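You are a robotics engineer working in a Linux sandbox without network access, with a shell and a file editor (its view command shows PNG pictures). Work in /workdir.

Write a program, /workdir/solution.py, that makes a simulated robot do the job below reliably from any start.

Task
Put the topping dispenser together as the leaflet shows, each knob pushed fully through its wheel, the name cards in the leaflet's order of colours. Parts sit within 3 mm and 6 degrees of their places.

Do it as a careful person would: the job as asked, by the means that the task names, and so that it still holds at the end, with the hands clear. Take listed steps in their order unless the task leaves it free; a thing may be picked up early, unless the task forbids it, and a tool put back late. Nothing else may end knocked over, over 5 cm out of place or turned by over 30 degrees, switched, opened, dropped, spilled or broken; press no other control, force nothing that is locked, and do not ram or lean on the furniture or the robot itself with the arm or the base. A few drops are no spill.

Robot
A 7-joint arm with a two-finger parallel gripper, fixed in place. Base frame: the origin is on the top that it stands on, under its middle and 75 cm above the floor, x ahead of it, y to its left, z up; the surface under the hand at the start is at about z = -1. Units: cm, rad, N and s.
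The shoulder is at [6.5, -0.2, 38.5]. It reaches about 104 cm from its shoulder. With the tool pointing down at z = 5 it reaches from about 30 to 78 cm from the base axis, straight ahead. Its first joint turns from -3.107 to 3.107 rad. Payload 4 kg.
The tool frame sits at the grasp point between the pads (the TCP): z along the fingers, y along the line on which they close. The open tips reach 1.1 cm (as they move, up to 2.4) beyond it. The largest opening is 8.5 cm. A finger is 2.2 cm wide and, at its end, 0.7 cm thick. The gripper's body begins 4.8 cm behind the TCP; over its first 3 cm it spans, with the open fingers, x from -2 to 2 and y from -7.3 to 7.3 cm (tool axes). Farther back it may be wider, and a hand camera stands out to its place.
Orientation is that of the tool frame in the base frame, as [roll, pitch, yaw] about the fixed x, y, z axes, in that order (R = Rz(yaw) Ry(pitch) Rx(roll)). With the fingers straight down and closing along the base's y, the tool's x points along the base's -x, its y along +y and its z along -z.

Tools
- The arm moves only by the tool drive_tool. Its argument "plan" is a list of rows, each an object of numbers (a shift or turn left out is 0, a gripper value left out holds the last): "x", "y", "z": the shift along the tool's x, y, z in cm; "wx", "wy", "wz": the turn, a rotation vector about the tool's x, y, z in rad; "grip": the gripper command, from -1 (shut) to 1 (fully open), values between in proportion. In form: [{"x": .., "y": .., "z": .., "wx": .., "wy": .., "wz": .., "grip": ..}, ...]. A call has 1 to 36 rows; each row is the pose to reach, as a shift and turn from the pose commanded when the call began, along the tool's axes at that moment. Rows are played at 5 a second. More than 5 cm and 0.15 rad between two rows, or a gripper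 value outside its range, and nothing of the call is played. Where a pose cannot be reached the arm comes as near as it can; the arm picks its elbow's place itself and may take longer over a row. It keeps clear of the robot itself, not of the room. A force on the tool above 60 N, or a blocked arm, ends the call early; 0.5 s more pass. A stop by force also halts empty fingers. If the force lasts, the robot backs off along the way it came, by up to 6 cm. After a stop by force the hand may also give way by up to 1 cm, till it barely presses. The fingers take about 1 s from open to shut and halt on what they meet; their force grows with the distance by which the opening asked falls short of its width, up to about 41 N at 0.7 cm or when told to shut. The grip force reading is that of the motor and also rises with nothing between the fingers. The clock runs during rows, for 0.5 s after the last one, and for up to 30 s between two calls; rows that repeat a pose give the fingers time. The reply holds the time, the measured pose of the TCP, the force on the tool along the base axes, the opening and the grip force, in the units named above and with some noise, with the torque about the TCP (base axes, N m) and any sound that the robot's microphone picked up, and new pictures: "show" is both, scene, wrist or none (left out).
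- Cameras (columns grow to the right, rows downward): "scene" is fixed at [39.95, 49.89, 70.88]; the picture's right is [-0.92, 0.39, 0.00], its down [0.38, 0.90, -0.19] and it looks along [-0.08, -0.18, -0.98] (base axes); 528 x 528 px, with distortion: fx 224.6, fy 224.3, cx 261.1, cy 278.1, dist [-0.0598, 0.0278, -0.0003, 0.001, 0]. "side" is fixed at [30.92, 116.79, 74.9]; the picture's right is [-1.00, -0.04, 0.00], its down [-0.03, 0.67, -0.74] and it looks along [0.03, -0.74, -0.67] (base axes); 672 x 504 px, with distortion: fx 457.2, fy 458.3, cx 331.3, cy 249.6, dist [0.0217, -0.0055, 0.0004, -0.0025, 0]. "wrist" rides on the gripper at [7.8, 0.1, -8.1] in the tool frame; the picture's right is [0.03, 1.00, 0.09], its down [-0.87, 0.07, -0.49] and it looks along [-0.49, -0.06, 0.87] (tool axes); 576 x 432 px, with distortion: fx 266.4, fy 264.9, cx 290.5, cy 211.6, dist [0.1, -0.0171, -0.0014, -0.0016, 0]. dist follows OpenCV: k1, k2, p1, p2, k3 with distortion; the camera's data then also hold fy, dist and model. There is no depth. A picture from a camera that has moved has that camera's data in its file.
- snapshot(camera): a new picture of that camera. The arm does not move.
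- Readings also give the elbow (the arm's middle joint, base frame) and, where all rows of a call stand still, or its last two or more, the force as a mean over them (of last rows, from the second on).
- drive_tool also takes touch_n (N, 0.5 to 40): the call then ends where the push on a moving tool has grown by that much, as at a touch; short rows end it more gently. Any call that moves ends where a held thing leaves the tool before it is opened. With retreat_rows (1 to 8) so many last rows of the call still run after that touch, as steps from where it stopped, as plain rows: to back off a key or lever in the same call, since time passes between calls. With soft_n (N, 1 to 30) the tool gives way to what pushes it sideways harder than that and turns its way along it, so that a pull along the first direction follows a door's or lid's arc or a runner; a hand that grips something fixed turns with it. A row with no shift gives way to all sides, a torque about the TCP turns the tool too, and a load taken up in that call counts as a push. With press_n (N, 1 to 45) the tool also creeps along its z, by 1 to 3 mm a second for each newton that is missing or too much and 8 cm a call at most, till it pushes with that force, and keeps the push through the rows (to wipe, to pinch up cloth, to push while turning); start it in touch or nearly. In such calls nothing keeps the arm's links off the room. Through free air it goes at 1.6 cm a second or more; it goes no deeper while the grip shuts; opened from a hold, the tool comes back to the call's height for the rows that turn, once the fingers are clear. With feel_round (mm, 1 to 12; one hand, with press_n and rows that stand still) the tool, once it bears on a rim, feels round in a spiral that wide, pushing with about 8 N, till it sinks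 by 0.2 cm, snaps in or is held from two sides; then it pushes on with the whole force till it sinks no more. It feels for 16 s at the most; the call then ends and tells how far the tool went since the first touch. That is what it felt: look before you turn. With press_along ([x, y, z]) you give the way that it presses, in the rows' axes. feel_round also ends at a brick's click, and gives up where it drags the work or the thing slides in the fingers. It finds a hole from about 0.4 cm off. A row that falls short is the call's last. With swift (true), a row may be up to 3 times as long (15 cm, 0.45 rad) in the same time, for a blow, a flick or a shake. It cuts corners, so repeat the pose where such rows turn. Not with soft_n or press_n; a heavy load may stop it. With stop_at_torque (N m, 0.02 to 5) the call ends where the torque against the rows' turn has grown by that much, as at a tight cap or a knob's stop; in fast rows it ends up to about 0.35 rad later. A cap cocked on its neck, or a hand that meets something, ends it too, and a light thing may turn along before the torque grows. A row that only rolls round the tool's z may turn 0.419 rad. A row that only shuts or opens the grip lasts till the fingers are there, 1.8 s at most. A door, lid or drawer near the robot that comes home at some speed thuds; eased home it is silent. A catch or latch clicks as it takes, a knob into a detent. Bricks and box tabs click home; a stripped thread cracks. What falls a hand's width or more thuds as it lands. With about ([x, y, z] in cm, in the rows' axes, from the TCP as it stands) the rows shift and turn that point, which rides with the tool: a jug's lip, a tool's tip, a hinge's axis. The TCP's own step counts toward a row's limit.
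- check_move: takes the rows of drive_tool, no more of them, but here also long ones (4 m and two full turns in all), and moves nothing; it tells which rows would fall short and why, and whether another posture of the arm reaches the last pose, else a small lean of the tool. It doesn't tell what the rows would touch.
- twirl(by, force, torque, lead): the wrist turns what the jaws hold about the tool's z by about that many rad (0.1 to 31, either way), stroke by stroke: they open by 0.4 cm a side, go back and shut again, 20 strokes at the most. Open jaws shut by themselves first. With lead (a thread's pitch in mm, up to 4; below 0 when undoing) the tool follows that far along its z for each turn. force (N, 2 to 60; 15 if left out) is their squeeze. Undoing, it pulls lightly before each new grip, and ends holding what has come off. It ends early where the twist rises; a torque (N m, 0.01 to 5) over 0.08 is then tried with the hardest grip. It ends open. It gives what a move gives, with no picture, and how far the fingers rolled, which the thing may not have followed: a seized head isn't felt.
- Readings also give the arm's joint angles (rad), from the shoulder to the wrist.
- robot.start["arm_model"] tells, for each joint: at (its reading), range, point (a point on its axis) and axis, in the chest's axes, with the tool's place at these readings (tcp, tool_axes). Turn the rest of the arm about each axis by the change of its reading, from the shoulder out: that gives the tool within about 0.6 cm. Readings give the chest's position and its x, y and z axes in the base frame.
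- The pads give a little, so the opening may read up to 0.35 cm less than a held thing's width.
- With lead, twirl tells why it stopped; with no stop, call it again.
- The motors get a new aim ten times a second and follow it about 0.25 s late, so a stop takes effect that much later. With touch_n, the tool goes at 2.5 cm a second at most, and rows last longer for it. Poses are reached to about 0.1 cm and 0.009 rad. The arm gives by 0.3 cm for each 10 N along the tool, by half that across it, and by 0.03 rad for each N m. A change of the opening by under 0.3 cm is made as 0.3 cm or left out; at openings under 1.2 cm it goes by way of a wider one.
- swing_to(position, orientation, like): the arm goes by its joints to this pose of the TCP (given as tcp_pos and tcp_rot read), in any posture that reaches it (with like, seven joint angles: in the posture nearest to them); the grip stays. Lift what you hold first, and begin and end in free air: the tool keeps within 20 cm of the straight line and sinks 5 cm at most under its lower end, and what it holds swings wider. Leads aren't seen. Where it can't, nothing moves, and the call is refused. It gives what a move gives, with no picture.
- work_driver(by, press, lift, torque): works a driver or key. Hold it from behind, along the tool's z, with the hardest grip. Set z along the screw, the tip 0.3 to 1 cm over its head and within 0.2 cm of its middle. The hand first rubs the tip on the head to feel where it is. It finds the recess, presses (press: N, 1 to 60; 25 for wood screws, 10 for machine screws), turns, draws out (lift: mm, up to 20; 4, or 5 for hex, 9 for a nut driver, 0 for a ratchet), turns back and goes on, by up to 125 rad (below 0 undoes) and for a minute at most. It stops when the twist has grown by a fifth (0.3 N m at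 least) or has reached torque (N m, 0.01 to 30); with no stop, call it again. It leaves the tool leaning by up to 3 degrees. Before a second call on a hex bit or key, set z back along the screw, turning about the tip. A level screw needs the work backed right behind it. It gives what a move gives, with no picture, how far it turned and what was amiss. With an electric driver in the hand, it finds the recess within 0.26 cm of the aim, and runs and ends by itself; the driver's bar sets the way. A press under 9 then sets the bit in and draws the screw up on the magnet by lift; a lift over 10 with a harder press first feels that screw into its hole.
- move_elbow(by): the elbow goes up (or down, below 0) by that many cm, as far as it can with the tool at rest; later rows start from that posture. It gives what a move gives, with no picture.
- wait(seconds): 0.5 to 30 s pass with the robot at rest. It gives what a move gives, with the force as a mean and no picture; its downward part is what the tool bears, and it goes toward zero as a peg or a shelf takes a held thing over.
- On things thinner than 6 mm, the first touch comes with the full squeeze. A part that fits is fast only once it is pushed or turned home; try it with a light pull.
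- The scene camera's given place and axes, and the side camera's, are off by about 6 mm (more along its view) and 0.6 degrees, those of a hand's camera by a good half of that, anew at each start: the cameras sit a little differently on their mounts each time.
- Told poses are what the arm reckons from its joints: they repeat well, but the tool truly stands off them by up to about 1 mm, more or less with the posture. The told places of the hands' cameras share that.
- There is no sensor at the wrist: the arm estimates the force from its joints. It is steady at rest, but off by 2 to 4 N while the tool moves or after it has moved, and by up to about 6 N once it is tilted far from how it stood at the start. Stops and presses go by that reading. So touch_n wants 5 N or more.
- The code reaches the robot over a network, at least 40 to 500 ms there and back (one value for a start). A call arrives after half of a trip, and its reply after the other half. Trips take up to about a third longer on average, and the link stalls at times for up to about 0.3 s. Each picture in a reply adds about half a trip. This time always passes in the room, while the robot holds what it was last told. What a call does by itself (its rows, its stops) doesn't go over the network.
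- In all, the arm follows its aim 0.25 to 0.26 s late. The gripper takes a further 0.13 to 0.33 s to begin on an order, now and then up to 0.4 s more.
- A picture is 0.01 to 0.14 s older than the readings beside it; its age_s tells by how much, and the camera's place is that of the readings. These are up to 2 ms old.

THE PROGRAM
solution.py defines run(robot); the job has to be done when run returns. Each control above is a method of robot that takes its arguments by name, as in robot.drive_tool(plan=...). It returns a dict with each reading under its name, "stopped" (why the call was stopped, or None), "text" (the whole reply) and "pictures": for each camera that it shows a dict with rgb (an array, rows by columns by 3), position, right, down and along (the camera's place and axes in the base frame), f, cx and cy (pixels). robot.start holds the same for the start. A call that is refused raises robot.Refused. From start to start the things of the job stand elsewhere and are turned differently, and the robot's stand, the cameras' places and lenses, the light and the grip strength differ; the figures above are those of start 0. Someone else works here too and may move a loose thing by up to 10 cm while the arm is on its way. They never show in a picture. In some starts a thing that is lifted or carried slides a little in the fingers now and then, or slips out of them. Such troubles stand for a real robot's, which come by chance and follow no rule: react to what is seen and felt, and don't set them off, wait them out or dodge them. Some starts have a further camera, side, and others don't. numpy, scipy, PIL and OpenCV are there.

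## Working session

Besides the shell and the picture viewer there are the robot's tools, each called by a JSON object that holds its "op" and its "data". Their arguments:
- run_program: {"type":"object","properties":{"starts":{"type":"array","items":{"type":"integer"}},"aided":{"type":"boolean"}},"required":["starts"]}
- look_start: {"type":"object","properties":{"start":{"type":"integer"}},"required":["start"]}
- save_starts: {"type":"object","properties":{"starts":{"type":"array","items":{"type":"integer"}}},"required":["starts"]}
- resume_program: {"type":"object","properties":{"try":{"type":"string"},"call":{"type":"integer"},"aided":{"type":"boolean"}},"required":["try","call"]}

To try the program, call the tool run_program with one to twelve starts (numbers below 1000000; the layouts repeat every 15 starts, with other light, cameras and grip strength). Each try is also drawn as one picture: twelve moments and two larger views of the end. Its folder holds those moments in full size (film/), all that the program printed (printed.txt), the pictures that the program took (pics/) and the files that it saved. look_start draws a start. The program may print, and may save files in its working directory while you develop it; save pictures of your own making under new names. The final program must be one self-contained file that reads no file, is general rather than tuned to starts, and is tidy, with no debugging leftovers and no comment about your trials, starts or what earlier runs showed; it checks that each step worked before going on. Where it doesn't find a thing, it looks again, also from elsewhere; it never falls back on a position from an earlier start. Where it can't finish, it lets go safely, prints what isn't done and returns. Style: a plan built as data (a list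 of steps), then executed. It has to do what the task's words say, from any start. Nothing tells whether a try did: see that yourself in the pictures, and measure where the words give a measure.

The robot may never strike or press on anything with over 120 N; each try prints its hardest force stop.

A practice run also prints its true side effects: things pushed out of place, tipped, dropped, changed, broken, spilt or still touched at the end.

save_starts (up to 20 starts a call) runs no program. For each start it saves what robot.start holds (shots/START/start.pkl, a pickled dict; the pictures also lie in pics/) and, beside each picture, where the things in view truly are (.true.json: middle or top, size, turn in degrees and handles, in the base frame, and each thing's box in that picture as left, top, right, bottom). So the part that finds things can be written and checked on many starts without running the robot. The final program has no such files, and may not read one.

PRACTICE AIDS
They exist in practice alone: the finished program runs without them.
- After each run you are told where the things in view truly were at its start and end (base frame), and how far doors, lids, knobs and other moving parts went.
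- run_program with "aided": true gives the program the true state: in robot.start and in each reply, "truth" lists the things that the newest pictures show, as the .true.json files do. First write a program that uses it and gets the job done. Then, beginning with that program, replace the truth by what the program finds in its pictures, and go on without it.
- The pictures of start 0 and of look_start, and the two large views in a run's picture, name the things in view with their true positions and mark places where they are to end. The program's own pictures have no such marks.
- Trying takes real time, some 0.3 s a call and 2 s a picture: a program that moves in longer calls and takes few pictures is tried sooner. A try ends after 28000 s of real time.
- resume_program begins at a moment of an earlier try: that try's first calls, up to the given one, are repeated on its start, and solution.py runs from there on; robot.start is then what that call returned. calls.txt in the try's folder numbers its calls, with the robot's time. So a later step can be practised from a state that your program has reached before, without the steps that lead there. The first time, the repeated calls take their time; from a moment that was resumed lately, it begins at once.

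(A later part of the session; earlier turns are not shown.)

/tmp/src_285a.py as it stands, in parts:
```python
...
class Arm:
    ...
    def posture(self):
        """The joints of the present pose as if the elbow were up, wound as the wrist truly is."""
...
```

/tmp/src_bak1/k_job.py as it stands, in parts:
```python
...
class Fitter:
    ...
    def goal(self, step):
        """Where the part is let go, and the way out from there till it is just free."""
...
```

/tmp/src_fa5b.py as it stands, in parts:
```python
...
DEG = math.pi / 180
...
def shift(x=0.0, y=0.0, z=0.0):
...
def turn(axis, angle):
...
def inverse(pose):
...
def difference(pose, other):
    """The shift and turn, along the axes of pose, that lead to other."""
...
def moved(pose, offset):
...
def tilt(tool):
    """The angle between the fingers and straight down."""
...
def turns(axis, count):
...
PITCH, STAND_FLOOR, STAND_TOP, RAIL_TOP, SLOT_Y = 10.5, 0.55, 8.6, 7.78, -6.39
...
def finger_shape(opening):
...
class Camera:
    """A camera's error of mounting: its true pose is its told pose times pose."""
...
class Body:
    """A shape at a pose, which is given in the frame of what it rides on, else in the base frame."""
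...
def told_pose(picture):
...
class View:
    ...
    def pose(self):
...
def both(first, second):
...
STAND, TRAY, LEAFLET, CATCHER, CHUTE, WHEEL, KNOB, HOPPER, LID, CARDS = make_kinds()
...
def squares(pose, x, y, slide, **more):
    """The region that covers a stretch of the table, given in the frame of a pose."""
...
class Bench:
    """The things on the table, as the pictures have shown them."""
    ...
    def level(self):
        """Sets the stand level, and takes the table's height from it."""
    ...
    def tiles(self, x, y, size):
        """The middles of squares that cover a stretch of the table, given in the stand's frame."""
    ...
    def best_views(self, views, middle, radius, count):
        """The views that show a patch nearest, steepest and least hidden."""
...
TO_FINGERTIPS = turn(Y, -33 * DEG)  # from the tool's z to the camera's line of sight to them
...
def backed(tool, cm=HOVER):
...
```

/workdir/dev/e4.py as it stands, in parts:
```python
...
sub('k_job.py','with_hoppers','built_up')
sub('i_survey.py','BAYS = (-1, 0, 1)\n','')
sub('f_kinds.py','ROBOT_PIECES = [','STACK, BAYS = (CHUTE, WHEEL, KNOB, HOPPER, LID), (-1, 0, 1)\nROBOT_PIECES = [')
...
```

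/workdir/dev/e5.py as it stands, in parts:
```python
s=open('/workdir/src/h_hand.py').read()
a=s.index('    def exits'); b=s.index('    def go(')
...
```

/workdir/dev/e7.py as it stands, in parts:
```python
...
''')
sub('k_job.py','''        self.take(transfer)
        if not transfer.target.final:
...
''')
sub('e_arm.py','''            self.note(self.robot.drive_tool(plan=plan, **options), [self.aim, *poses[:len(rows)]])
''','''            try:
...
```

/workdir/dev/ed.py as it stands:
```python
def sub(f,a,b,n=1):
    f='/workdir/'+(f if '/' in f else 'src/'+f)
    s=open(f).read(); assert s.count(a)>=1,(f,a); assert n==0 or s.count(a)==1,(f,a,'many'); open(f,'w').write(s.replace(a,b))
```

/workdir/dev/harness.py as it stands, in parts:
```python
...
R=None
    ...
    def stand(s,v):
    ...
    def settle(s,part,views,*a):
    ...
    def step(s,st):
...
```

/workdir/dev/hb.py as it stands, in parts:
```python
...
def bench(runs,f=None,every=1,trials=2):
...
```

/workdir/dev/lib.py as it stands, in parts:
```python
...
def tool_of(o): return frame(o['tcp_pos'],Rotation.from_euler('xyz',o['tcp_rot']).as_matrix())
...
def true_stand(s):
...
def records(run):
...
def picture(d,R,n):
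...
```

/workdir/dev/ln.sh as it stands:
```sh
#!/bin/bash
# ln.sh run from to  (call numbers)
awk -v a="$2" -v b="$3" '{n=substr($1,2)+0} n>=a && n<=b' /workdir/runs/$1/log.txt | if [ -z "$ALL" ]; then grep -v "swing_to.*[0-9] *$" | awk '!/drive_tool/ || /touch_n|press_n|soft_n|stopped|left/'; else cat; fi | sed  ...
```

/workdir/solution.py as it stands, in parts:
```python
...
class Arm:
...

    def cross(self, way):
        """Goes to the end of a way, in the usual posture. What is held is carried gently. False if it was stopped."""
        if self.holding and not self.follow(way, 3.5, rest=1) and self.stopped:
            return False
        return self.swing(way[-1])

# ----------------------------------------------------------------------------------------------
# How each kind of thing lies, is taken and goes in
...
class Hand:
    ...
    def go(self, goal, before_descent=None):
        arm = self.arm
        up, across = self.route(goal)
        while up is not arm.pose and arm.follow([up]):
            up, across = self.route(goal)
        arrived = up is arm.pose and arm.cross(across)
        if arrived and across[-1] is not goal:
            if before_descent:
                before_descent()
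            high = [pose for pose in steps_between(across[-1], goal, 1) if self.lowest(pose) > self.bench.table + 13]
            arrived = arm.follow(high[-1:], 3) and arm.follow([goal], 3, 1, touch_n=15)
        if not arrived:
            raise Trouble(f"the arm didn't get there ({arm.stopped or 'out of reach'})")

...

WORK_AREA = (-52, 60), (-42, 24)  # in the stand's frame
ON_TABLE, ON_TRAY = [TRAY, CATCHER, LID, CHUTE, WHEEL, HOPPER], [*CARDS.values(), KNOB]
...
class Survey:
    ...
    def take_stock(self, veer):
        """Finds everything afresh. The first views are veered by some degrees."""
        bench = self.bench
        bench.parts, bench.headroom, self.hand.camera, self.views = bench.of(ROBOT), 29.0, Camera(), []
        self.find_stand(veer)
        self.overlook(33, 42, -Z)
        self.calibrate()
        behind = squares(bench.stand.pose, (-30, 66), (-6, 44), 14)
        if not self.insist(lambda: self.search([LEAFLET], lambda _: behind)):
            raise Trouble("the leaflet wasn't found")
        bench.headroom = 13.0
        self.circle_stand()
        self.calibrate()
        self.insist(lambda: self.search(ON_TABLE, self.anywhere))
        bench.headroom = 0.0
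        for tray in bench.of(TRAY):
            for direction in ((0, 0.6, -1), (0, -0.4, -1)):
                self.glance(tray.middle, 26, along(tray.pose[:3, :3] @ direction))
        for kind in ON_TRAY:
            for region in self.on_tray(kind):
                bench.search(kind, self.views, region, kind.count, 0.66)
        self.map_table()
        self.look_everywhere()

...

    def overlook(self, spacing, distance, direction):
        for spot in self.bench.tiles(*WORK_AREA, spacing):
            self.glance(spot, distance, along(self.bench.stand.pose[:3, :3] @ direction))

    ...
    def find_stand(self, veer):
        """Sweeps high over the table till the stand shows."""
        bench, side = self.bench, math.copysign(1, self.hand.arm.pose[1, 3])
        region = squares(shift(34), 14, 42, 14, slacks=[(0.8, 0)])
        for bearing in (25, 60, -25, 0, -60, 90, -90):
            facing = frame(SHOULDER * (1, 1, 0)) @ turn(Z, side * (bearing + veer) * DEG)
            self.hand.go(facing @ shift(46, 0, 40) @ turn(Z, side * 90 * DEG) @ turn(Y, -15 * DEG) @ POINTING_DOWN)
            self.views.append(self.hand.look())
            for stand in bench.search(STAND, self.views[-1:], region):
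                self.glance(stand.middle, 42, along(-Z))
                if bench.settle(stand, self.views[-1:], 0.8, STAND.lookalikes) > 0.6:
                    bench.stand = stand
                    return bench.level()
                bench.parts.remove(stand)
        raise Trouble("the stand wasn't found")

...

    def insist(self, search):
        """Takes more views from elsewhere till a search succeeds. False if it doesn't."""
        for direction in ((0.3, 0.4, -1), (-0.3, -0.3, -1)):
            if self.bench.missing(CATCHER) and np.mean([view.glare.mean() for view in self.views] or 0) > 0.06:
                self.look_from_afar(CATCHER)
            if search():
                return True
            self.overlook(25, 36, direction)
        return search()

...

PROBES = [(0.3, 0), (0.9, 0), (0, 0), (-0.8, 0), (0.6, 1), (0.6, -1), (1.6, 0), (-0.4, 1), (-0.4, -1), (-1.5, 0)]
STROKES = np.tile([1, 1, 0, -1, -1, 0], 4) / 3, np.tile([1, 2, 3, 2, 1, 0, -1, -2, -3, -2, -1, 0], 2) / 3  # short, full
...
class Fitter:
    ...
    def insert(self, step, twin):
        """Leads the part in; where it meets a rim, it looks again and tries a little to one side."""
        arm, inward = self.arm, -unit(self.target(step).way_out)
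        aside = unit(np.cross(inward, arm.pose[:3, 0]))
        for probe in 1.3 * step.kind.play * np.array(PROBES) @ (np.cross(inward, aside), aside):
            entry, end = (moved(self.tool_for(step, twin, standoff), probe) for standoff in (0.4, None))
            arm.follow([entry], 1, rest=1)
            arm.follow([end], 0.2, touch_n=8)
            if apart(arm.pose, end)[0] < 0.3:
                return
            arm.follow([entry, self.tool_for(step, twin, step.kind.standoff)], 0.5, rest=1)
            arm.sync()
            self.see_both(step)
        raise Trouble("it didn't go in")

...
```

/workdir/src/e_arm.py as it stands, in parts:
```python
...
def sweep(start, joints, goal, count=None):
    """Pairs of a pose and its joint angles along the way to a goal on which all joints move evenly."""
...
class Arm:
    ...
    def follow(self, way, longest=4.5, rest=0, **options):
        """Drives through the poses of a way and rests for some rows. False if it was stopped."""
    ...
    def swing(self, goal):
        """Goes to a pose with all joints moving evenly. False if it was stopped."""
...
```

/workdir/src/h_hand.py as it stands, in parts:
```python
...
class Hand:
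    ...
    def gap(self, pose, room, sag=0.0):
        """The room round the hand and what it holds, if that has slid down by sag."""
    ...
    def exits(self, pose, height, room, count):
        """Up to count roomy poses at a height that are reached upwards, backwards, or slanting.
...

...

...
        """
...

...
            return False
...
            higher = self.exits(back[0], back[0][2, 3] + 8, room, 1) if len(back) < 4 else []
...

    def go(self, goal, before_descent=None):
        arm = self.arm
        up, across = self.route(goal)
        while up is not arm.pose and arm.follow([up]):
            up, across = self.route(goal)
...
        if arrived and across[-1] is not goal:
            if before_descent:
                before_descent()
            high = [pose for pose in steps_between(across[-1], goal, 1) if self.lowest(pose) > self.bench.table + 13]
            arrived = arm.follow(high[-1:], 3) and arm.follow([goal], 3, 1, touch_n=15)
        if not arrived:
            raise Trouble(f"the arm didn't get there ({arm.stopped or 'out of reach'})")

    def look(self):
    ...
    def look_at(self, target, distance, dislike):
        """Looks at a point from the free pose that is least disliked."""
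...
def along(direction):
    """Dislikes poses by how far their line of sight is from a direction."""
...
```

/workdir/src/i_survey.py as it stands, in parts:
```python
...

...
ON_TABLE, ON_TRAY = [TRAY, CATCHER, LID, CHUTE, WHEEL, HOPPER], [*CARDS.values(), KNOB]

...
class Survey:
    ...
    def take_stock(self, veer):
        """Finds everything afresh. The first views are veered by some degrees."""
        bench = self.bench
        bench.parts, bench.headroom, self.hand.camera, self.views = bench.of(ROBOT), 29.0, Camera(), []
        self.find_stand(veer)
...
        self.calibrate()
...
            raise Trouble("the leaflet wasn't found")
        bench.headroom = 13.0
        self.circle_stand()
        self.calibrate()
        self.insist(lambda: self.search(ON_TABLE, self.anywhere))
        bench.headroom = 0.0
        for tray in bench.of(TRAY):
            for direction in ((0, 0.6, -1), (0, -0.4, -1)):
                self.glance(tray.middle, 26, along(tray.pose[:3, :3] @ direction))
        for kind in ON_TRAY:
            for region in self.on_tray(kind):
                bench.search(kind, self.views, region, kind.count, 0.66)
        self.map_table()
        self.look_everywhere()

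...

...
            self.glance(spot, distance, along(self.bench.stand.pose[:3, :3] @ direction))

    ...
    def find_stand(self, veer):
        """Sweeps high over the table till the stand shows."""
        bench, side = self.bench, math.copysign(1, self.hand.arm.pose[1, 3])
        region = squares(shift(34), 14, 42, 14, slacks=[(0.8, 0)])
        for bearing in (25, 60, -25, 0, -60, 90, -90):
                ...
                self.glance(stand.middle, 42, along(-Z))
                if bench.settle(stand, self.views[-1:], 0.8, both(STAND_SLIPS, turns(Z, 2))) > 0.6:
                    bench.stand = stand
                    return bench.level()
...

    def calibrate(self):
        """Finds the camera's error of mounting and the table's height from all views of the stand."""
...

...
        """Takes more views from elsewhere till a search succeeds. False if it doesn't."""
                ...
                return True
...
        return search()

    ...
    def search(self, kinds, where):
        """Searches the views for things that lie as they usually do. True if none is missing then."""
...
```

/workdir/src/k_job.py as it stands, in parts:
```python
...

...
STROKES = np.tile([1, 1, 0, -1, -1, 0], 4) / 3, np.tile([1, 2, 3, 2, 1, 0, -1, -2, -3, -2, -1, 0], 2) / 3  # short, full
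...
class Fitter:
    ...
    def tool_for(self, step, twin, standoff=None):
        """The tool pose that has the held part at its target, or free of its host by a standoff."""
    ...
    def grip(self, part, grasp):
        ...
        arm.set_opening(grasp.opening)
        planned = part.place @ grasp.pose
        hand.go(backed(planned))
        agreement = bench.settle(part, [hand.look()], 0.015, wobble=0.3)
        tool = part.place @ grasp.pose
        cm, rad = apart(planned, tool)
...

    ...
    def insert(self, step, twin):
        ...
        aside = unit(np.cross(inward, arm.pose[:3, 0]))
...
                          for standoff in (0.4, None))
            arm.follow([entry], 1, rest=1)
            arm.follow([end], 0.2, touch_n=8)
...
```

```bash
cd /workdir/dev; python - <<'E'
from ed import sub
sub('e_arm.py','''
    def cross(self, way):
        """Goes to the end of a way, in the usual posture. What is held is carried gently. False if it was stopped."""
        if self.holding and not self.follow(way, 3.5, rest=1) and self.stopped:
            return False
        return self.swing(way[-1])
''','')
sub('h_hand.py','''    def go(self, goal, before_descent=None):''','''    def carry(self, way):
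        """Carries what is held gently along a way. False if it was stopped.

        The arm may arrive in an odd posture. It takes the usual one again, as high up as leaves room for that.
        """
        def room_to_swing(goal):
            need = min(self.gap(arm.pose, room), self.gap(goal, room), self.ROOMY) / 2
            return all(self.gap(pose, room) > need for pose, _ in sweep(arm.pose, arm.joints, goal)
                       if math.dist(pose[:3, 3], goal[:3, 3]) > 0.4)

        arm, room, back = self.arm, self.bench.room(), way[-1:]
        if not arm.follow(way, 3.5, rest=1) and (arm.stopped or not room_to_swing(back[0])):
            return False
        while not room_to_swing(back[0]):
            higher = self.exits(back[0], back[0][2, 3] + 8, room, len(back) < 4)
            if not (higher and arm.follow(higher, 3)):
                return arm.follow(back, 3)
            back = higher + back
        return arm.swing(back[0]) and arm.follow(back[1:], 3)

    def go(self, goal, before_descent=None):''')
sub('h_hand.py','arrived = up is arm.pose and arm.cross(across)','arrived = up is arm.pose and (self.carry(across) if arm.holding else arm.swing(across[-1]))')
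sub('h_hand.py','room, len(back) < 4)','room, 1) if len(back) < 4 else []')
# leaflet
sub('i_survey.py','''WORK_AREA = (-52, 60), (-42, 24)  # in the stand's frame''','''WORK_AREA, BEHIND_STAND = ((-52, 60), (-42, 24)), ((-30, 66), (-6, 44))  # in the stand's frame''')
sub('i_survey.py','''        self.overlook(33, 42, -Z)
        self.calibrate()
        behind = squares(bench.stand.pose, (-30, 66), (-6, 44), 14)
        if not self.insist(lambda: self.search([LEAFLET], lambda _: behind)):''','''        self.overlook(WORK_AREA, 33, 42, -Z)
        bench.settle(bench.stand, bench.best_views(self.views, bench.stand.middle, 17, 4), 0.8, STAND_SLIPS)
        self.calibrate()
        behind = squares(bench.stand.pose, *BEHIND_STAND, 14)
        if not self.insist(lambda: self.search([LEAFLET], lambda _: behind), BEHIND_STAND, 50):''')
sub('i_survey.py','''    def overlook(self, spacing, distance, direction):
        for spot in self.bench.tiles(*WORK_AREA, spacing):''','''    def overlook(self, area, spacing, distance, direction):
        for spot in self.bench.tiles(*area, spacing):''')
sub('i_survey.py','def insist(self, search):','def insist(self, search, area=WORK_AREA, distance=36):')
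sub('i_survey.py','self.overlook(25, 36, direction)','self.overlook(area, 25, distance, direction)')
sub('i_survey.py','0.8, STAND.lookalikes) > 0.6','0.8, both(STAND_SLIPS, turns(Z, 2))) > 0.6')
sub('i_survey.py','''ON_TABLE, ON_TRAY =''','''STAND_SLIPS = [shift(k * PITCH / 7) for k in range(-9, 10)]  # its long edges and like bays suit a shifted stand, too
ON_TABLE, ON_TRAY =''')
# probes
sub('k_job.py','''PROBES = [(0.3, 0), (0.9, 0), (0, 0), (-0.8, 0), (0.6, 1), (0.6, -1), (1.6, 0), (-0.4, 1), (-0.4, -1), (-1.5, 0)]''','''PROBES = [(0.3, 0, 0), (0.9, 0, 0), (0, 0, 0), (-0.8, 0, 0), (0.6, 1, 0), (0.6, -1, 0), (0.5, 0, 1.6), (0.5, 0, -1.6),
          (1.6, 0, 0), (-0.4, 1, 0), (-0.4, -1, 0), (-1.5, 0, 0), (-0.4, 0, 1.6), (-0.4, 0, -1.6), (2.5, 0, 0),
          (-2.4, 0, 0)]  # two shifts, as multiples of the play, and a turn in degrees''')
sub('k_job.py','''        for probe in 1.3 * step.kind.play * np.array(PROBES) @ (np.cross(inward, aside), aside):
            entry, end = (moved(self.tool_for(step, twin, standoff), probe) for standoff in (0.4, None))
''','''        for *shifts, degrees in PROBES:
            probe = 1.3 * step.kind.play * np.array(shifts) @ (np.cross(inward, aside), aside)
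            entry, end = (moved(self.tool_for(step, turn(Z, degrees * DEG) @ twin, standoff), probe)
                          for standoff in (0.4, None))
''')
E
python - <<'E'
from harness import *
import glob,time
class Fake:
    pass
for d in sorted(glob.glob('/workdir/runs/049*')+glob.glob('/workdir/runs/05[02]*')):
    run=d.split('/')[-1]; L=open(d+'/log.txt').read().split('\n')
    n1=int([l for l in L if 'settle stand' in l][0].split()[0][1:]); n0=int([l for l in L if 'search stand [(' in l][0].split()[0][1:]); n2=int([l for l in L if 'search leaflet' in l][0].split()[0][1:])
    cam=Camera(); B=Bench(); dd,R=records(run); mount=inverse(tool_of(R[0][2]))@told_pose(R[0][2]['pictures']['wrist']); V={}
    for n in range(1,n2+1):
        if R[n][0]=='snapshot': p=picture(dd,R,n); V[n]=View(p,cam,[Body(finger_shape(8.5),told_pose(p)@inverse(mount))])
    st,=B.search(STAND,[V[n0]],squares(shift(34), 14, 42, 14, slacks=[(0.8, 0)])); t=time.time()
    T=true_stand(int(run.split('start')[1])); e=lambda:np.round(difference(T,st.pose)[[0,1,5]]*(1,1,57),1)
    e0=e(); a=B.settle(st,[V[n1]],0.8,both(STAND_SLIPS,turns(Z,2))); e1=e(); B.stand=st; B.level()
    st.pose=st.pose@shift(11); b=B.settle(st,B.best_views(list(V.values()),st.middle,17,4),0.8,STAND_SLIPS)
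    print(run,e0,round(a,2),e1,round(b,2),e(),round(time.time()-t))
E
```

```text
049_start38 [10.4 -0.3 -0. ] 0.87 [ 0.2 -0.3 -0.1] 0.84 [ 0.1 -0.3 -0.1] 4
049_start46 [ 1.4  0.  -0.3] 0.81 [-0.2  0.  -0.4] 0.84 [-0.2  0.  -0.4] 4
049_start50 [-0.   0.3 -0.4] 0.89 [ 0.1  0.2 -0.4] 0.86 [ 0.   0.2 -0.5] 3
049_start54 [-0.   0.1 -0.1] 0.92 [-0.1 -0.   0. ] 0.91 [-0.1  0.1 -0. ] 4
049_start56 [-0.1 -0.8  0.5] 0.91 [-0.2 -0.6  0.5] 0.72 [-0.2 -0.8  0.4] 4
049_start61 [ 0.2  0.4 -0.4] 0.77 [-0.   0.4 -0.4] 0.7 [ 0.2  0.3 -0.4] 4
049_start62 [-0.   0.1  0.5] 0.91 [-0.   0.2  0.4] 0.94 [-0.1  0.1  0.5] 4
049_start63 [-0.4 -0.2  0.2] 0.91 [-0.3 -0.3  0.3] 0.6 [-0.5 -0.   0.5] 3
050_start50 [-0.   0.3 -0.4] 0.86 [ 0.1  0.2 -0.5] 0.86 [ 0.   0.3 -0.5] 4
050_start54 [-0.   0.1 -0.1] 0.92 [-0.1  0.  -0. ] 0.91 [-0.1  0.1 -0. ] 4
050_start64 [-0.1 -0.  -0.3] 0.91 [-0.2 -0.1 -0.2] 0.9 [-0.2 -0.1 -0.3] 3
050_start66 [ 0.3 -0.1  0. ] 0.9 [ 0.2 -0.2  0.1] 0.93 [ 0.2 -0.2  0. ] 4
050_start67 [-0.1  0.3 -0.3] 0.89 [-0.2  0.1 -0.3] 0.87 [-0.3  0.2 -0.3] 3
050_start70 [-0.3 -0.3  0.1] 0.93 [-0.2 -0.3  0.1] 0.86 [-0.  -0.3 -0.1] 3
050_start72 [0.1 0.6 0.7] 0.91 [-0.1  0.5  0.4] 0.62 [-0.3  0.3  0.4] 3
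050_start74 [-0.2 -0.2 -0.4] 0.91 [-0.1 -0.3 -0.5] 0.92 [-0.1 -0.3 -0.5] 3
052_start65 [-0.  -0.3 -0.2] 0.88 [-0.2 -0.1 -0.2] 0.82 [-0.1 -0.2 -0.3] 3
052_start68 [-1.7 -0.4 -0.9] 0.92 [ 0.  -0.4 -0.8] 0.77 [-0.1 -0.3 -0.8] 3
052_start69 [ 0.6  0.  -0.1] 0.91 [ 0.5  0.1 -0.1] 0.77 [ 0.4  0.  -0.1] 3
052_start71 [ -11.2   -2.7 -176.6] 0.36 [-0.3 -3.1  0.2] 0.0 [10.7 -3.   0.2] 3
052_start73 [ 0.3 -0.5  0.4] 0.88 [ 0.3 -0.4  0.3] 0.7 [ 0.3 -0.4  0.3] 4
052_start75 [-0.4 -0.1 -0. ] 0.93 [-0.4 -0.2  0.1] 0.85 [-0.4 -0.1 -0.1] 3
052_start76 [ 1.7 -0.3 -0.7] 0.87 [ 0.1 -0.2 -0.6] 0.9 [ 0.1 -0.2 -0.6] 4
052_start77 [-0.8  0.3  0.5] 0.91 [-0.8  0.4  0.4] 0.93 [-0.9  0.3  0.5] 4
052_start78 [-0.5  0.1 -0. ] 0.88 [-0.5 -0.1  0. ] 0.74 [-0.5  0.1 -0.1] 3
```

```bash
cd /workdir/dev; python - <<'E'
from ed import sub
sub('k_job.py','''        planned = part.place @ grasp.pose
        hand.go(backed(planned))
        agreement = bench.settle(part, [hand.look()], 0.015, wobble=0.3)
''','''        planned, from_above = part.place @ grasp.pose, []
        if tilt(planned @ TO_FINGERTIPS) > 55 * DEG and part.kind is not KNOB:  # a shallow view hardly shows its turn
            with contextlib.suppress(Trouble):
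                from_above.append(hand.look_at(part.middle, 20 + part.shape.radius, along(-Z)))
        hand.go(backed(planned))
        view = hand.look()
        agreement = bench.settle(part, [view], 0.015, wobble=0.3)
        if from_above:
            agreement = min(bench.settle(part, from_above + [view], 0.1, wobble=0.3), agreement)
''')
E
cd ..; awk 'length>120' src/*.py; python dev/mk.py; cp -r src /tmp/src_bak16
```

```text
(no output)
```

{"op": "run_program", "data": {"starts": [68,69,78,51,79,80,81,82]}}

```text
start 68: the program ran to its end; ended at 1674 s after 760 calls; force stops 0; side effects: none; picture: runs/053_start68/film.png
truly, at the start (base frame, cm): topping dispenser stand middle [25.6, 26.0, 4.2], turned 114.0 degrees; crumb catcher middle [44.6, 28.8, 0.7], turned 100.0 degrees; granola name card middle [32.7, 64.7, 2.0], turned -89.0 degrees; wheel chute middle [16.2, 47.1, 3.2], turned 108.0 degrees; portion wheel middle [16.6, 67.1, 1.9], turned 78.0 degrees; dispenser knob middle [39.7, 49.7, 2.1], turned 91.0 degrees; topping hopper middle [50.6, -15.9, 5.6], turned 130.0 degrees; hopper lid middle [49.9, 2.3, 1.5], turned 111.0 degrees; raisins name card middle [32.8, 57.1, 2.0], turned -89.0 degrees; wheel chute middle [18.7, 56.7, 3.2], turned 121.0 degrees; portion wheel middle [51.4, 60.5, 1.9], turned 91.0 degrees; dispenser knob middle [38.9, 57.7, 2.1], turned 69.0 degrees; topping hopper middle [37.4, -18.0, 5.6], turned 74.0 degrees; hopper lid middle [39.0, -3.0, 1.5], turned 77.0 degrees; almonds name card middle [33.0, 49.5, 2.0], turned 91.0 degrees; wheel chute middle [50.4, 49.4, 3.2], turned 96.0 degrees
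truly, at the end (base frame, cm): topping dispenser stand middle [25.4, 25.9, 4.2], turned 114.0 degrees; crumb catcher middle [26.5, 26.4, 1.3], turned 114.0 degrees; granola name card middle [34.3, 18.4, 8.2], turned 114.0 degrees; wheel chute middle [28.5, 15.8, 10.2], turned 114.0 degrees; portion wheel middle [28.5, 15.8, 12.1], turned 113.0 degrees; dispenser knob middle [29.9, 16.4, 12.0], turned 113.0 degrees; topping hopper middle [20.0, 35.1, 18.6], turned 114.0 degrees; hopper lid middle [20.1, 35.1, 25.2], turned 113.0 degrees; raisins name card middle [30.1, 28.0, 8.2], turned 114.0 degrees; wheel chute middle [24.2, 25.4, 10.2], turned 114.0 degrees; portion wheel middle [24.2, 25.3, 12.0], turned 117.0 degrees; dispenser knob middle [25.6, 26.0, 11.9], turned 113.0 degrees; topping hopper middle [24.2, 25.5, 18.6], turned 114.0 degrees; hopper lid middle [24.2, 25.5, 25.2], turned 113.0 degrees; almonds name card middle [25.9, 37.6, 8.2], turned 114.0 degrees; wheel chute middle [20.0, 35.0, 10.2], turned 114.0 degrees

start 69: the program ran to its end; ended at 2472 s after 994 calls; force stops 0; side effects: none; picture: runs/053_start69/film.png
truly, at the start (base frame, cm): topping dispenser stand middle [24.9, 18.4, 3.8], turned 79.0 degrees; crumb catcher middle [45.4, 23.7, 0.3], turned 95.0 degrees; granola name card middle [22.5, 61.5, 1.6], turned 113.0 degrees; wheel chute middle [46.1, 43.3, 2.8], turned 97.0 degrees; portion wheel middle [20.1, 45.9, 1.5], turned 107.0 degrees; dispenser knob middle [34.2, 48.8, 1.7], turned 80.0 degrees; topping hopper middle [56.3, -14.8, 5.2], turned 97.0 degrees; hopper lid middle [51.3, 3.0, 1.1], turned 101.0 degrees; raisins name card middle [25.5, 54.5, 1.6], turned -66.0 degrees; wheel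 chute middle [9.9, 43.5, 2.8], turned 119.0 degrees; portion wheel middle [43.0, 55.3, 1.5], turned 85.0 degrees; dispenser knob middle [32.3, 57.0, 1.7], turned 111.0 degrees; topping hopper middle [42.1, -18.6, 5.2], turned 85.0 degrees; hopper lid middle [39.6, -0.5, 1.1], turned 121.0 degrees; almonds name card middle [28.5, 47.5, 1.6], turned 113.0 degrees; wheel chute middle [44.2, 64.3, 2.8], turned 68.0 degrees
truly, at the end (base frame, cm): topping dispenser stand middle [24.7, 18.5, 3.8], turned 79.0 degrees; crumb catcher middle [25.9, 18.3, 0.9], turned 79.0 degrees; granola name card middle [27.7, 7.2, 7.8], turned -101.0 degrees; wheel chute middle [23.3, 18.7, 9.8], turned 79.0 degrees; portion wheel middle [25.3, 29.0, 11.5], turned 79.0 degrees; dispenser knob middle [22.8, 8.1, 11.6], turned 83.0 degrees; topping hopper middle [23.4, 18.6, 18.2], turned 79.0 degrees; hopper lid middle [23.4, 18.7, 24.8], turned 80.0 degrees; raisins name card middle [29.7, 17.5, 7.8], turned 79.0 degrees; wheel chute middle [21.4, 8.5, 9.8], turned 79.0 degrees; portion wheel middle [23.3, 18.7, 11.6], turned 86.0 degrees; dispenser knob middle [24.9, 18.4, 11.5], turned 79.0 degrees; topping hopper middle [25.3, 29.0, 18.2], turned 80.0 degrees; hopper lid middle [25.3, 29.0, 24.8], turned 80.0 degrees; almonds name card middle [31.7, 27.8, 7.8], turned 79.0 degrees; wheel chute middle [25.4, 29.0, 9.8], turned 79.0 degrees
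[153] chute (middle): it can't be made out between the fingers
[173] chute (middle): it isn't where it was
[406] knob (left): it isn't where it was
[435] knob (left): it isn't where it was
[828] orange card (left): it isn't where it was
[885] purple card (middle): it isn't where it was

start 78: the program ran to its end; ended at 2108 s after 790 calls; force stops 0; side effects: none; picture: runs/053_start78/film.png
truly, at the start (base frame, cm): topping dispenser stand middle [28.1, 13.4, 4.3], turned 88.0 degrees; crumb catcher middle [49.3, 15.3, 0.8], turned 98.0 degrees; granola name card middle [31.6, 46.4, 2.1], turned -88.0 degrees; wheel chute middle [26.1, 38.5, 3.3], turned 99.0 degrees; portion wheel middle [51.5, 39.2, 2.0], turned 81.0 degrees; dispenser knob middle [39.4, 46.2, 2.2], turned 101.0 degrees; topping hopper middle [53.3, -22.7, 5.7], turned 75.0 degrees; hopper lid middle [49.5, -7.4, 1.6], turned 76.0 degrees; raisins name card middle [31.0, 61.6, 2.1], turned -88.0 degrees; wheel chute middle [20.8, 49.4, 3.3], turned 65.0 degrees; portion wheel middle [19.3, 62.3, 2.0], turned 96.0 degrees; dispenser knob middle [37.5, 52.0, 2.2], turned 87.0 degrees; topping hopper middle [35.5, -21.6, 5.7], turned 96.0 degrees; hopper lid middle [37.2, -10.5, 1.6], turned 90.0 degrees; almonds name card middle [31.3, 54.0, 2.1], turned -88.0 degrees; wheel chute middle [51.5, 46.5, 3.3], turned 73.0 degrees
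truly, at the end (base frame, cm): topping dispenser stand middle [27.8, 13.4, 4.3], turned 88.0 degrees; crumb catcher middle [29.0, 13.5, 1.4], turned 88.0 degrees; granola name card middle [32.5, 2.8, 8.3], turned -92.0 degrees; wheel chute middle [26.2, 2.9, 10.3], turned 88.0 degrees; portion wheel middle [26.3, 3.0, 12.1], turned 99.0 degrees; dispenser knob middle [27.8, 2.9, 12.0], turned 89.0 degrees; topping hopper middle [26.6, 13.5, 18.7], turned 88.0 degrees; hopper lid middle [26.5, 13.5, 25.3], turned 87.0 degrees; raisins name card middle [33.0, 13.2, 8.3], turned 88.0 degrees; wheel chute middle [26.5, 13.4, 10.3], turned 88.0 degrees; portion wheel middle [26.5, 13.5, 12.1], turned 88.0 degrees; dispenser knob middle [27.9, 13.4, 12.0], turned 88.0 degrees; topping hopper middle [26.9, 24.0, 18.7], turned 88.0 degrees; hopper lid middle [26.8, 24.1, 25.3], turned 88.0 degrees; almonds name card middle [33.3, 23.7, 8.3], turned -92.0 degrees; wheel chute middle [26.9, 24.0, 10.3], turned 88.0 degrees
[441] knob (right): it slipped out of the fingers

start 51: the program ran to its end; ended at 518 s after 188 calls; force stops 0; side effects: none; picture: runs/053_start51/film.png
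truly, at the start (base frame, cm): topping dispenser stand middle [38.2, 5.9, 4.2], turned 72.0 degrees; crumb catcher middle [50.8, -8.2, 0.7], turned 54.0 degrees; granola name card middle [62.2, 36.3, 2.0], turned -115.0 degrees; wheel chute middle [49.8, 27.9, 3.2], turned 45.0 degrees; portion wheel middle [72.3, 12.4, 1.9], turned 99.0 degrees; dispenser knob middle [62.8, 21.0, 2.1], turned 40.0 degrees; topping hopper middle [36.1, -42.0, 5.6], turned 37.0 degrees; hopper lid middle [41.6, -29.1, 1.5], turned 60.0 degrees; raisins name card middle [55.9, 22.5, 2.0], turned -115.0 degrees; wheel chute middle [53.4, 36.3, 3.2], turned 54.0 degrees; portion wheel middle [77.8, 17.3, 1.9], turned 50.0 degrees; dispenser knob middle [65.7, 25.8, 2.1], turned 75.0 degrees; topping hopper middle [21.5, -36.5, 5.6], turned 55.0 degrees; hopper lid middle [27.4, -23.4, 1.5], turned 69.0 degrees; almonds name card middle [59.0, 29.4, 2.0], turned -115.0 degrees; wheel chute middle [58.6, 44.1, 3.2], turned 31.0 degrees
truly, at the end (base frame, cm): topping dispenser stand middle [38.2, 5.9, 4.2], turned 72.0 degrees; crumb catcher middle [50.8, -8.2, 0.7], turned 54.0 degrees; granola name card middle [62.2, 36.3, 2.0], turned -115.0 degrees; wheel chute middle [49.8, 27.9, 3.2], turned 45.0 degrees; portion wheel middle [72.3, 12.4, 1.9], turned 99.0 degrees; dispenser knob middle [62.8, 21.0, 2.1], turned 40.0 degrees; topping hopper middle [36.1, -42.0, 5.6], turned 37.0 degrees; hopper lid middle [41.6, -29.1, 1.5], turned 60.0 degrees; raisins name card middle [55.9, 22.5, 2.0], turned -115.0 degrees; wheel chute middle [53.4, 36.3, 3.2], turned 54.0 degrees; portion wheel middle [77.8, 17.3, 1.9], turned 50.0 degrees; dispenser knob middle [65.7, 25.8, 2.1],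 turned 75.0 degrees; topping hopper middle [21.5, -36.5, 5.6], turned 55.0 degrees; hopper lid middle [27.4, -23.4, 1.5], turned 69.0 degrees; almonds name card middle [59.0, 29.4, 2.0], turned -115.0 degrees; wheel chute middle [58.6, 44.1, 3.2], turned 31.0 degrees
[145] crumb catcher (middle): no grasp brings it there
[156] crumb catcher (middle): no grasp brings it there
[167] crumb catcher (middle): no grasp brings it there
[178] crumb catcher (middle): no grasp brings it there
RuntimeError('NOT DONE crumb catcher (middle) no grasp brings it there')

start 79: the program ran to its end; ended at 1829 s after 776 calls; force stops 0; side effects: none; picture: runs/053_start79/film.png
truly, at the start (base frame, cm): topping dispenser stand middle [26.3, 23.4, 3.9], turned 89.0 degrees; crumb catcher middle [47.1, 16.3, 0.4], turned 82.0 degrees; granola name card middle [33.7, 58.0, 1.7], turned 88.0 degrees; wheel chute middle [25.2, 45.9, 2.9], turned 72.0 degrees; portion wheel middle [51.7, 46.0, 1.7], turned 84.0 degrees; dispenser knob middle [39.8, 51.4, 1.9], turned 61.0 degrees; topping hopper middle [48.6, -21.2, 5.4], turned 93.0 degrees; hopper lid middle [50.5, -7.3, 1.3], turned 76.0 degrees; raisins name card middle [33.9, 65.6, 1.7], turned 88.0 degrees; wheel chute middle [56.2, 52.7, 2.9], turned 78.0 degrees; portion wheel middle [20.9, 56.6, 1.7], turned 68.0 degrees; dispenser knob middle [39.7, 56.6, 1.9], turned 85.0 degrees; topping hopper middle [38.0, -16.7, 5.4], turned 79.0 degrees; hopper lid middle [38.6, -4.2, 1.3], turned 75.0 degrees; almonds name card middle [33.4, 50.4, 1.7], turned -92.0 degrees; wheel chute middle [26.9, 66.5, 2.9], turned 83.0 degrees
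truly, at the end (base frame, cm): topping dispenser stand middle [26.1, 23.4, 3.9], turned 89.0 degrees; crumb catcher middle [27.3, 23.3, 1.0], turned 89.0 degrees; granola name card middle [31.0, 12.9, 7.9], turned -91.0 degrees; wheel chute middle [24.8, 23.4, 9.9], turned 88.0 degrees; portion wheel middle [24.5, 13.0, 11.8], turned 89.0 degrees; dispenser knob middle [26.4, 23.3, 11.7], turned 89.0 degrees; topping hopper middle [25.0, 34.1, 18.3], turned 90.0 degrees; hopper lid middle [25.0, 34.1, 24.9], turned 90.0 degrees; raisins name card middle [31.3, 23.4, 7.9], turned -91.0 degrees; wheel chute middle [25.0, 34.0, 9.9], turned 89.0 degrees; portion wheel middle [24.9, 23.4, 11.8], turned -104.0 degrees; dispenser knob middle [25.9, 13.0, 11.7], turned 89.0 degrees; topping hopper middle [24.8, 23.4, 18.3], turned 88.0 degrees; hopper lid middle [24.8, 23.4, 24.9], turned 87.0 degrees; almonds name card middle [31.5, 33.8, 7.9], turned -91.0 degrees; wheel chute middle [24.5, 13.0, 9.9], turned 89.0 degrees
[709] teal card (right): it slipped out of the fingers

start 80: the program ran to its end; ended at 1647 s after 713 calls; force stops 0; side effects: none; picture: runs/053_start80/film.png
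truly, at the start (base frame, cm): topping dispenser stand middle [30.9, -1.0, 3.6], turned 49.0 degrees; crumb catcher middle [47.5, -15.8, 0.1], turned 27.0 degrees; granola name card middle [55.0, 13.4, 1.4], turned -133.0 degrees; wheel chute middle [46.7, 15.7, 2.6], turned 61.0 degrees; portion wheel middle [51.3, 22.8, 1.3], turned 40.0 degrees; dispenser knob middle [60.1, 9.8, 1.5], turned 59.0 degrees; topping hopper middle [19.3, -46.3, 5.0], turned 45.0 degrees; hopper lid middle [29.6, -36.3, 0.9], turned 40.0 degrees; raisins name card middle [60.2, 18.9, 1.4], turned -133.0 degrees; wheel chute middle [63.6, -2.4, 2.6], turned 13.0 degrees; portion wheel middle [72.5, -1.1, 1.3], turned 23.0 degrees; dispenser knob middle [65.1, 14.3, 1.5], turned 47.0 degrees; topping hopper middle [10.6, -36.7, 5.0], turned 62.0 degrees; hopper lid middle [23.2, -26.2, 0.9], turned 35.0 degrees; almonds name card middle [65.5, 24.4, 1.4], turned -133.0 degrees; wheel chute middle [81.3, 7.9, 2.6], turned 48.0 degrees
truly, at the end (base frame, cm): topping dispenser stand middle [30.8, -0.9, 3.6], turned 48.0 degrees; crumb catcher middle [31.6, -1.7, 0.7], turned 48.0 degrees; granola name card middle [27.6, -12.2, 7.6], turned -132.0 degrees; wheel chute middle [29.8, -0.1, 9.6], turned 49.0 degrees; portion wheel middle [22.8, -7.8, 11.4], turned 56.0 degrees; dispenser knob middle [24.0, -8.8, 11.3], turned 49.0 degrees; topping hopper middle [36.7, 7.8, 18.0], turned 49.0 degrees; hopper lid middle [36.6, 7.8, 24.6], turned 49.0 degrees; raisins name card middle [34.6, -4.3, 7.6], turned -132.0 degrees; wheel chute middle [22.8, -7.8, 9.6], turned 49.0 degrees; portion wheel middle [36.7, 7.9, 11.3], turned 49.0 degrees; dispenser knob middle [31.0, -1.1, 11.3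], turned 49.0 degrees; topping hopper middle [29.8, 0.0, 18.0], turned 49.0 degrees; hopper lid middle [29.9, 0.0, 24.6], turned 49.0 degrees; almonds name card middle [41.5, 3.5, 7.6], turned 48.0 degrees; wheel chute middle [36.7, 7.8, 9.6], turned 49.0 degrees
[291] knob (left): it isn't where it was

start 81: the program ran to its end; ended at 1818 s after 878 calls; force stops 0; side effects: none; picture: runs/053_start81/film.png
truly, at the start (base frame, cm): topping dispenser stand middle [38.2, 5.9, 4.2], turned 72.0 degrees; crumb catcher middle [50.8, -8.2, 0.7], turned 54.0 degrees; granola name card middle [62.2, 36.3, 2.0], turned -115.0 degrees; wheel chute middle [49.8, 27.9, 3.2], turned 45.0 degrees; portion wheel middle [72.3, 12.4, 1.9], turned 99.0 degrees; dispenser knob middle [62.8, 21.0, 2.1], turned 40.0 degrees; topping hopper middle [36.1, -42.0, 5.6], turned 37.0 degrees; hopper lid middle [41.6, -29.1, 1.5], turned 60.0 degrees; raisins name card middle [55.9, 22.5, 2.0], turned -115.0 degrees; wheel chute middle [53.4, 36.3, 3.2], turned 54.0 degrees; portion wheel middle [77.8, 17.3, 1.9], turned 50.0 degrees; dispenser knob middle [65.7, 25.8, 2.1], turned 75.0 degrees; topping hopper middle [21.5, -36.5, 5.6], turned 55.0 degrees; hopper lid middle [27.4, -23.4, 1.5], turned 69.0 degrees; almonds name card middle [59.0, 29.4, 2.0], turned -115.0 degrees; wheel chute middle [58.6, 44.1, 3.2], turned 31.0 degrees
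truly, at the end (base frame, cm): topping dispenser stand middle [38.0, 6.0, 4.2], turned 72.0 degrees; crumb catcher middle [39.1, 5.5, 1.3], turned 72.0 degrees; granola name card middle [39.7, -5.6, 8.2], turned 72.0 degrees; wheel chute middle [36.8, 6.3, 10.2], turned 72.0 degrees; portion wheel middle [33.5, -3.8, 12.0], turned 72.0 degrees; dispenser knob middle [38.2, 5.9, 11.9], turned 73.0 degrees; topping hopper middle [33.5, -3.7, 18.6], turned 73.0 degrees; hopper lid middle [36.6, 6.3, 25.2], turned 73.0 degrees; raisins name card middle [42.9, 4.4, 8.2], turned -108.0 degrees; wheel chute middle [33.5, -3.7, 10.2], turned 72.0 degrees; portion wheel middle [36.7, 6.4, 12.0], turned 73.0 degrees; dispenser knob middle [35.0, -4.2, 11.9], turned 72.0 degrees; topping hopper middle [39.9, 16.5, 18.6], turned 73.0 degrees; hopper lid middle [39.8, 16.5, 25.2], turned 72.0 degrees; almonds name card middle [46.1, 14.4, 8.2], turned 72.0 degrees; wheel chute middle [39.9, 16.5, 10.2], turned 72.0 degrees
[762] purple card (middle): it didn't go in

start 82: the program ran to its end; ended at 1887 s after 750 calls; force stops 0; side effects: none; picture: runs/053_start82/film.png
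truly, at the start (base frame, cm): topping dispenser stand middle [32.8, 15.6, 3.5], turned 81.0 degrees; crumb catcher middle [49.2, 14.8, 0.0], turned 91.0 degrees; granola name card middle [31.9, 54.5, 1.3], turned -84.0 degrees; wheel chute middle [51.6, 49.6, 2.5], turned 91.0 degrees; portion wheel middle [25.1, 59.7, 1.2], turned 93.0 degrees; dispenser knob middle [39.6, 39.0, 1.4], turned 106.0 degrees; topping hopper middle [48.6, -24.5, 4.9], turned 62.0 degrees; hopper lid middle [48.9, -7.0, 0.8], turned 98.0 degrees; raisins name card middle [33.5, 39.3, 1.3], turned -83.0 degrees; wheel chute middle [25.1, 47.9, 2.5], turned 95.0 degrees; portion wheel middle [26.7, 40.4, 1.2], turned 91.0 degrees; dispenser knob middle [39.3, 47.6, 1.4], turned 96.0 degrees; topping hopper middle [35.4, -22.5, 4.9], turned 87.0 degrees; hopper lid middle [36.2, -8.2, 0.8], turned 93.0 degrees; almonds name card middle [32.7, 46.9, 1.3], turned -84.0 degrees; wheel chute middle [51.6, 40.6, 2.5], turned 79.0 degrees
truly, at the end (base frame, cm): topping dispenser stand middle [32.6, 15.6, 3.5], turned 81.0 degrees; crumb catcher middle [33.8, 15.3, 0.6], turned 81.0 degrees; granola name card middle [36.1, 4.5, 7.5], turned 81.0 degrees; wheel chute middle [31.3, 15.8, 9.5], turned 81.0 degrees; portion wheel middle [31.3, 15.7, 11.4], turned 80.0 degrees; dispenser knob middle [32.8, 15.5, 11.3], turned 81.0 degrees; topping hopper middle [31.3, 15.8, 17.9], turned 83.0 degrees; hopper lid middle [31.4, 15.9, 24.5], turned 83.0 degrees; raisins name card middle [37.7, 14.8, 7.5], turned -99.0 degrees; wheel chute middle [32.9, 26.3, 9.5], turned 81.0 degrees; portion wheel middle [29.6, 5.5, 11.3], turned 82.0 degrees; dispenser knob middle [31.1, 5.3, 11.3], turned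 81.0 degrees; topping hopper middle [32.9, 26.3, 17.9], turned 81.0 degrees; hopper lid middle [32.9, 26.3, 24.5], turned 81.0 degrees; almonds name card middle [39.3, 25.2, 7.5], turned -99.0 degrees; wheel chute middle [29.7, 5.5, 9.5], turned 81.0 degrees
```

```bash
cd /workdir; grep STEP runs/053_start81/log.txt | tail -9 | head -5; W=130 ALL=1 dev/ln.sh 053_start81 672 712; W=130 dev/ln.sh 053_start81 758 800 | grep -v "stand 0"; grep -h "inserted .* card" runs/053*/log.txt | awk '{print $4,$8}' | sort | uniq -c
```

```text
[603 1403s] STEP 16 lid (middle) 10:38:31
[623 1444s] STEP 17 lid (left) 10:39:08
[654 1497s] STEP 18 orange card (left) 10:39:50
[680 1546s] STEP 19 purple card (middle) 10:40:36
[837 1746s] STEP 20 teal card (right) 10:44:50
[672 3 t9 [40.33 -5.83 11.96] F [-0.8, -0.6, -0.9] w 5.59 17.8 
[673 held 0.78 0.01 -0.01 0 / 0.1 -0.2 -0.1
[673 stand 0.73 0.04 -0.04 0 / 0 0.0 -0.1
[673 insert tilt 32 [40.37 -5.87 10.22]
[674 2 [40.34 -5.85 11.83] F [-0.7, -1.1, -1.2] w 5.59 18.1 
[675 8 t8 [40.32 -5.8 10.26] F [-0.3, 1.1, 0.5] w 5.59 18.0 
[675 inserted orange card (left) probes 1 [0.05 0.07 0.04]
[676 2 [40.33 -5.85 10.24] F [0.7, -1.6, -1.9] w 6.32 0.1 
[677 5 [43.84 -6.97 16.22] F [0.8, -1.0, -2.2] w 6.32 0.1 
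[679 swing_to 0 [48.81 -3.46 16.91] F [-0.8, -0.2, -2.2] w 6.32 0 
[680 stand 0.75 -0.06 0 0 / 0 0.0 0.2
[680 measure orange card (left) 0.93 -0.04 0.03 0.01 / 0.1 0 -0.2
[680 STEP 19 purple card (middle) 10:40:36
[680 take purple card [55.8 22.4 0.3] tilt 33 w 5.6
[681 2 [48.82 -3.43 16.93] F [-0.4, -0.1, -2.2] w 6.32 0.1 
[682 swing_to 0 [56.17 27.7 15.02] F [1.2, -1.6, 0.1] w 6.32 0 
[684 swing_to 0 [59.96 20.54 9.96] F [0.8, -0.3, -2.1] w 6.32 0 
[685 settle purple card 0.71 0.01 -0.10 0.01 / 0 0.2 -2.3
[685 settle purple card 0.79 0.01 0.05 -0.03 / 0.3 0.1 2.1
[686 3 t9 [56.5 22.16 4.07] F [1.4, -2.3, 0.4] w 6.32 0 
[687 2 [56.51 22.15 4.09] F [1.1, -2.3, 0.8] w 5.59 18.2 
[688 5 [56.52 22.13 6.57] F [0.6, -1.7, -3.0] w 5.59 18.2 
[689 held 0.65 -0.09 -0.03 0.06 / 0.1 -1.3 -0.1
[690 3 [57.78 21.19 18.06] F [-1.1, -0.3, -2.2] w 5.59 18.3 
[691 21 [45.18 3.65 17.96] F [0.0, -1.2, -1.2] w 5.59 18.1 
[692 swing_to 0 [45.18 3.67 17.94] F [-0.1, -1.0, -1.0] w 5.59 18.4 
[693 stand 0.79 -0.07 0.06 0 / 0 0 0.1
[694 1 [44.74 3.74 17.07] F [0.4, -1.7, -0.3] w 5.59 18.2 
[695 2 t15 [43.62 4.08 14.49] F [1.3, -1.0, 0.2] w 5.59 18.2 
[696 held 0.84 -0.03 -0.01 0.01 / 0.1 0.2 -0.0
[696 stand 0.79 -0.02 -0.01 0 / 0 0 -0.0
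[697 3 t9 [43.58 4.01 11.96] F [1.3, -1.3, 0.0] w 5.59 18.1 
[698 held 0.7 0 -0.01 -0.01 / 0 0.3 0.0
[698 stand 0.79 0 -0.02 0 / 0 0 -0.1
[698 insert tilt 32 [43.6 4. 10.28]
[699 2 [43.57 4.02 11.87] F [0.8, -0.5, -0.4] w 5.59 18.6 
[700 8 t8 [43.61 3.99 11.46] F [-0.6, -1.0, 0.3] w 5.59 18.3 stopped in row 5: TOUCH
[701 3 [43.62 4.02 11.98] F [1.3, -2.2, -3.2] w 5.59 18.4 
[702 held 0.7 0 -0.01 0 / 0 0.1 0.0
[702 stand 0.78 0 -0.01 0 / 0 0 -0.0
[703 2 [43.53 4. 11.85] F [1.3, -1.4, -2.2] w 5.59 18.7 
[704 8 t8 [43.57 3.99 11.47] F [-1.2, -1.8, 0.2] w 5.59 18.5 stopped in row 5: TOUCH
[705 3 [43.65 4.01 11.93] F [-0.4, -1.6, -2.0] w 5.59 18.3 
[706 held 0.73 0 -0.01 0 / 0 -0.2 0.0
[706 stand 0.78 -0.01 0 0 / 0 0 -0.0
[707 2 [43.65 4. 11.81] F [-0.3, -2.1, -0.8] w 5.59 18.2 
[708 9 t8 [43.66 4. 11.48] F [-1.2, -1.7, 1.1] w 5.59 18.1 stopped in row 5: TOUCH
[709 3 [43.64 4. 11.91] F [0.5, -1.2, -1.0] w 5.59 18.7 
[710 held 0.71 0 0 0 / 0 -0.4 0.0
[710 stand 0.78 -0.01 0.02 0 / 0 0 -0.0
[711 2 [43.65 3.95 11.87] F [0.0, 0.3, -1.2] w 5.59 18.1 
[712 8 t8 [43.69 3.96 11.49] F [-1.0, -1.5, -0.8] w 5.59 18.4 stopped in row 5: TOUCH
[758 held 0.71 0 0 -0.01 / 0 0.2 0.0
[760 9 t8 [43.81 3.88 11.47] F [-0.8, -1.6, 2.8] w 5.59 18.8 stopped in row 5: TOUCH
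[762 held 0.71 0 0 -0.01 / 0 0.2 -0.0
[762 TROUBLE in insert it didn't go in
[762 lay_down [55.9 22.4 0.2]
[766 3 t15 [56.55 21.97 7.02] F [-0.9, -3.2, -1.0] w 5.59 17.8 
[767 held 0.67 -0.05 0 0.02 / 0 0.6 -0.0
[768 11 t8 [56.58 22.06 4.05] F [1.1, 0.6, 1.2] w 5.59 18.2 
[770 look_again [43.6 4. 12. ]
[780 settle purple card 0.82 -0.16 -0.13 0 / -0.1 -0.1 0.0
[780 take purple card [55.9 22.3 0.2] tilt 33 w 5.6
[785 settle purple card 0.71 0.03 -0.01 -0.01 / 0.3 0.3 -1.5
[785 settle purple card 0.8 0 -0.01 -0.01 / -0.2 0.1 1.6
[786 3 t9 [56.54 22.02 4. ] F [0.3, -1.0, -0.5] w 6.32 0.1 
[789 held 0.65 -0.08 -0.03 0.05 / 0.2 -0.5 -0.1
[795 2 t15 [43.52 3.99 14.42] F [-1.3, -1.1, 0.0] w 5.59 18.0 
[796 held 0.82 0.02 -0.01 -0.01 / 0.2 -0.6 -0.1
[797 3 t9 [43.47 4.08 11.96] F [1.3, -1.2, 0.3] w 5.59 18.8 
[798 held 0.62 0.02 -0.01 -0.01 / 0.1 -0.4 -0.0
[798 insert tilt 31 [43.53 4.04 10.25]
[800 9 t8 [43.46 4.01 11.47] F [-1.0, -0.6, -1.0] w 5.59 18.4 stopped in row 6: TOUCH
      7 orange 1
      5 purple 1
      1 purple 5
      1 purple 9
      7 teal 1
```

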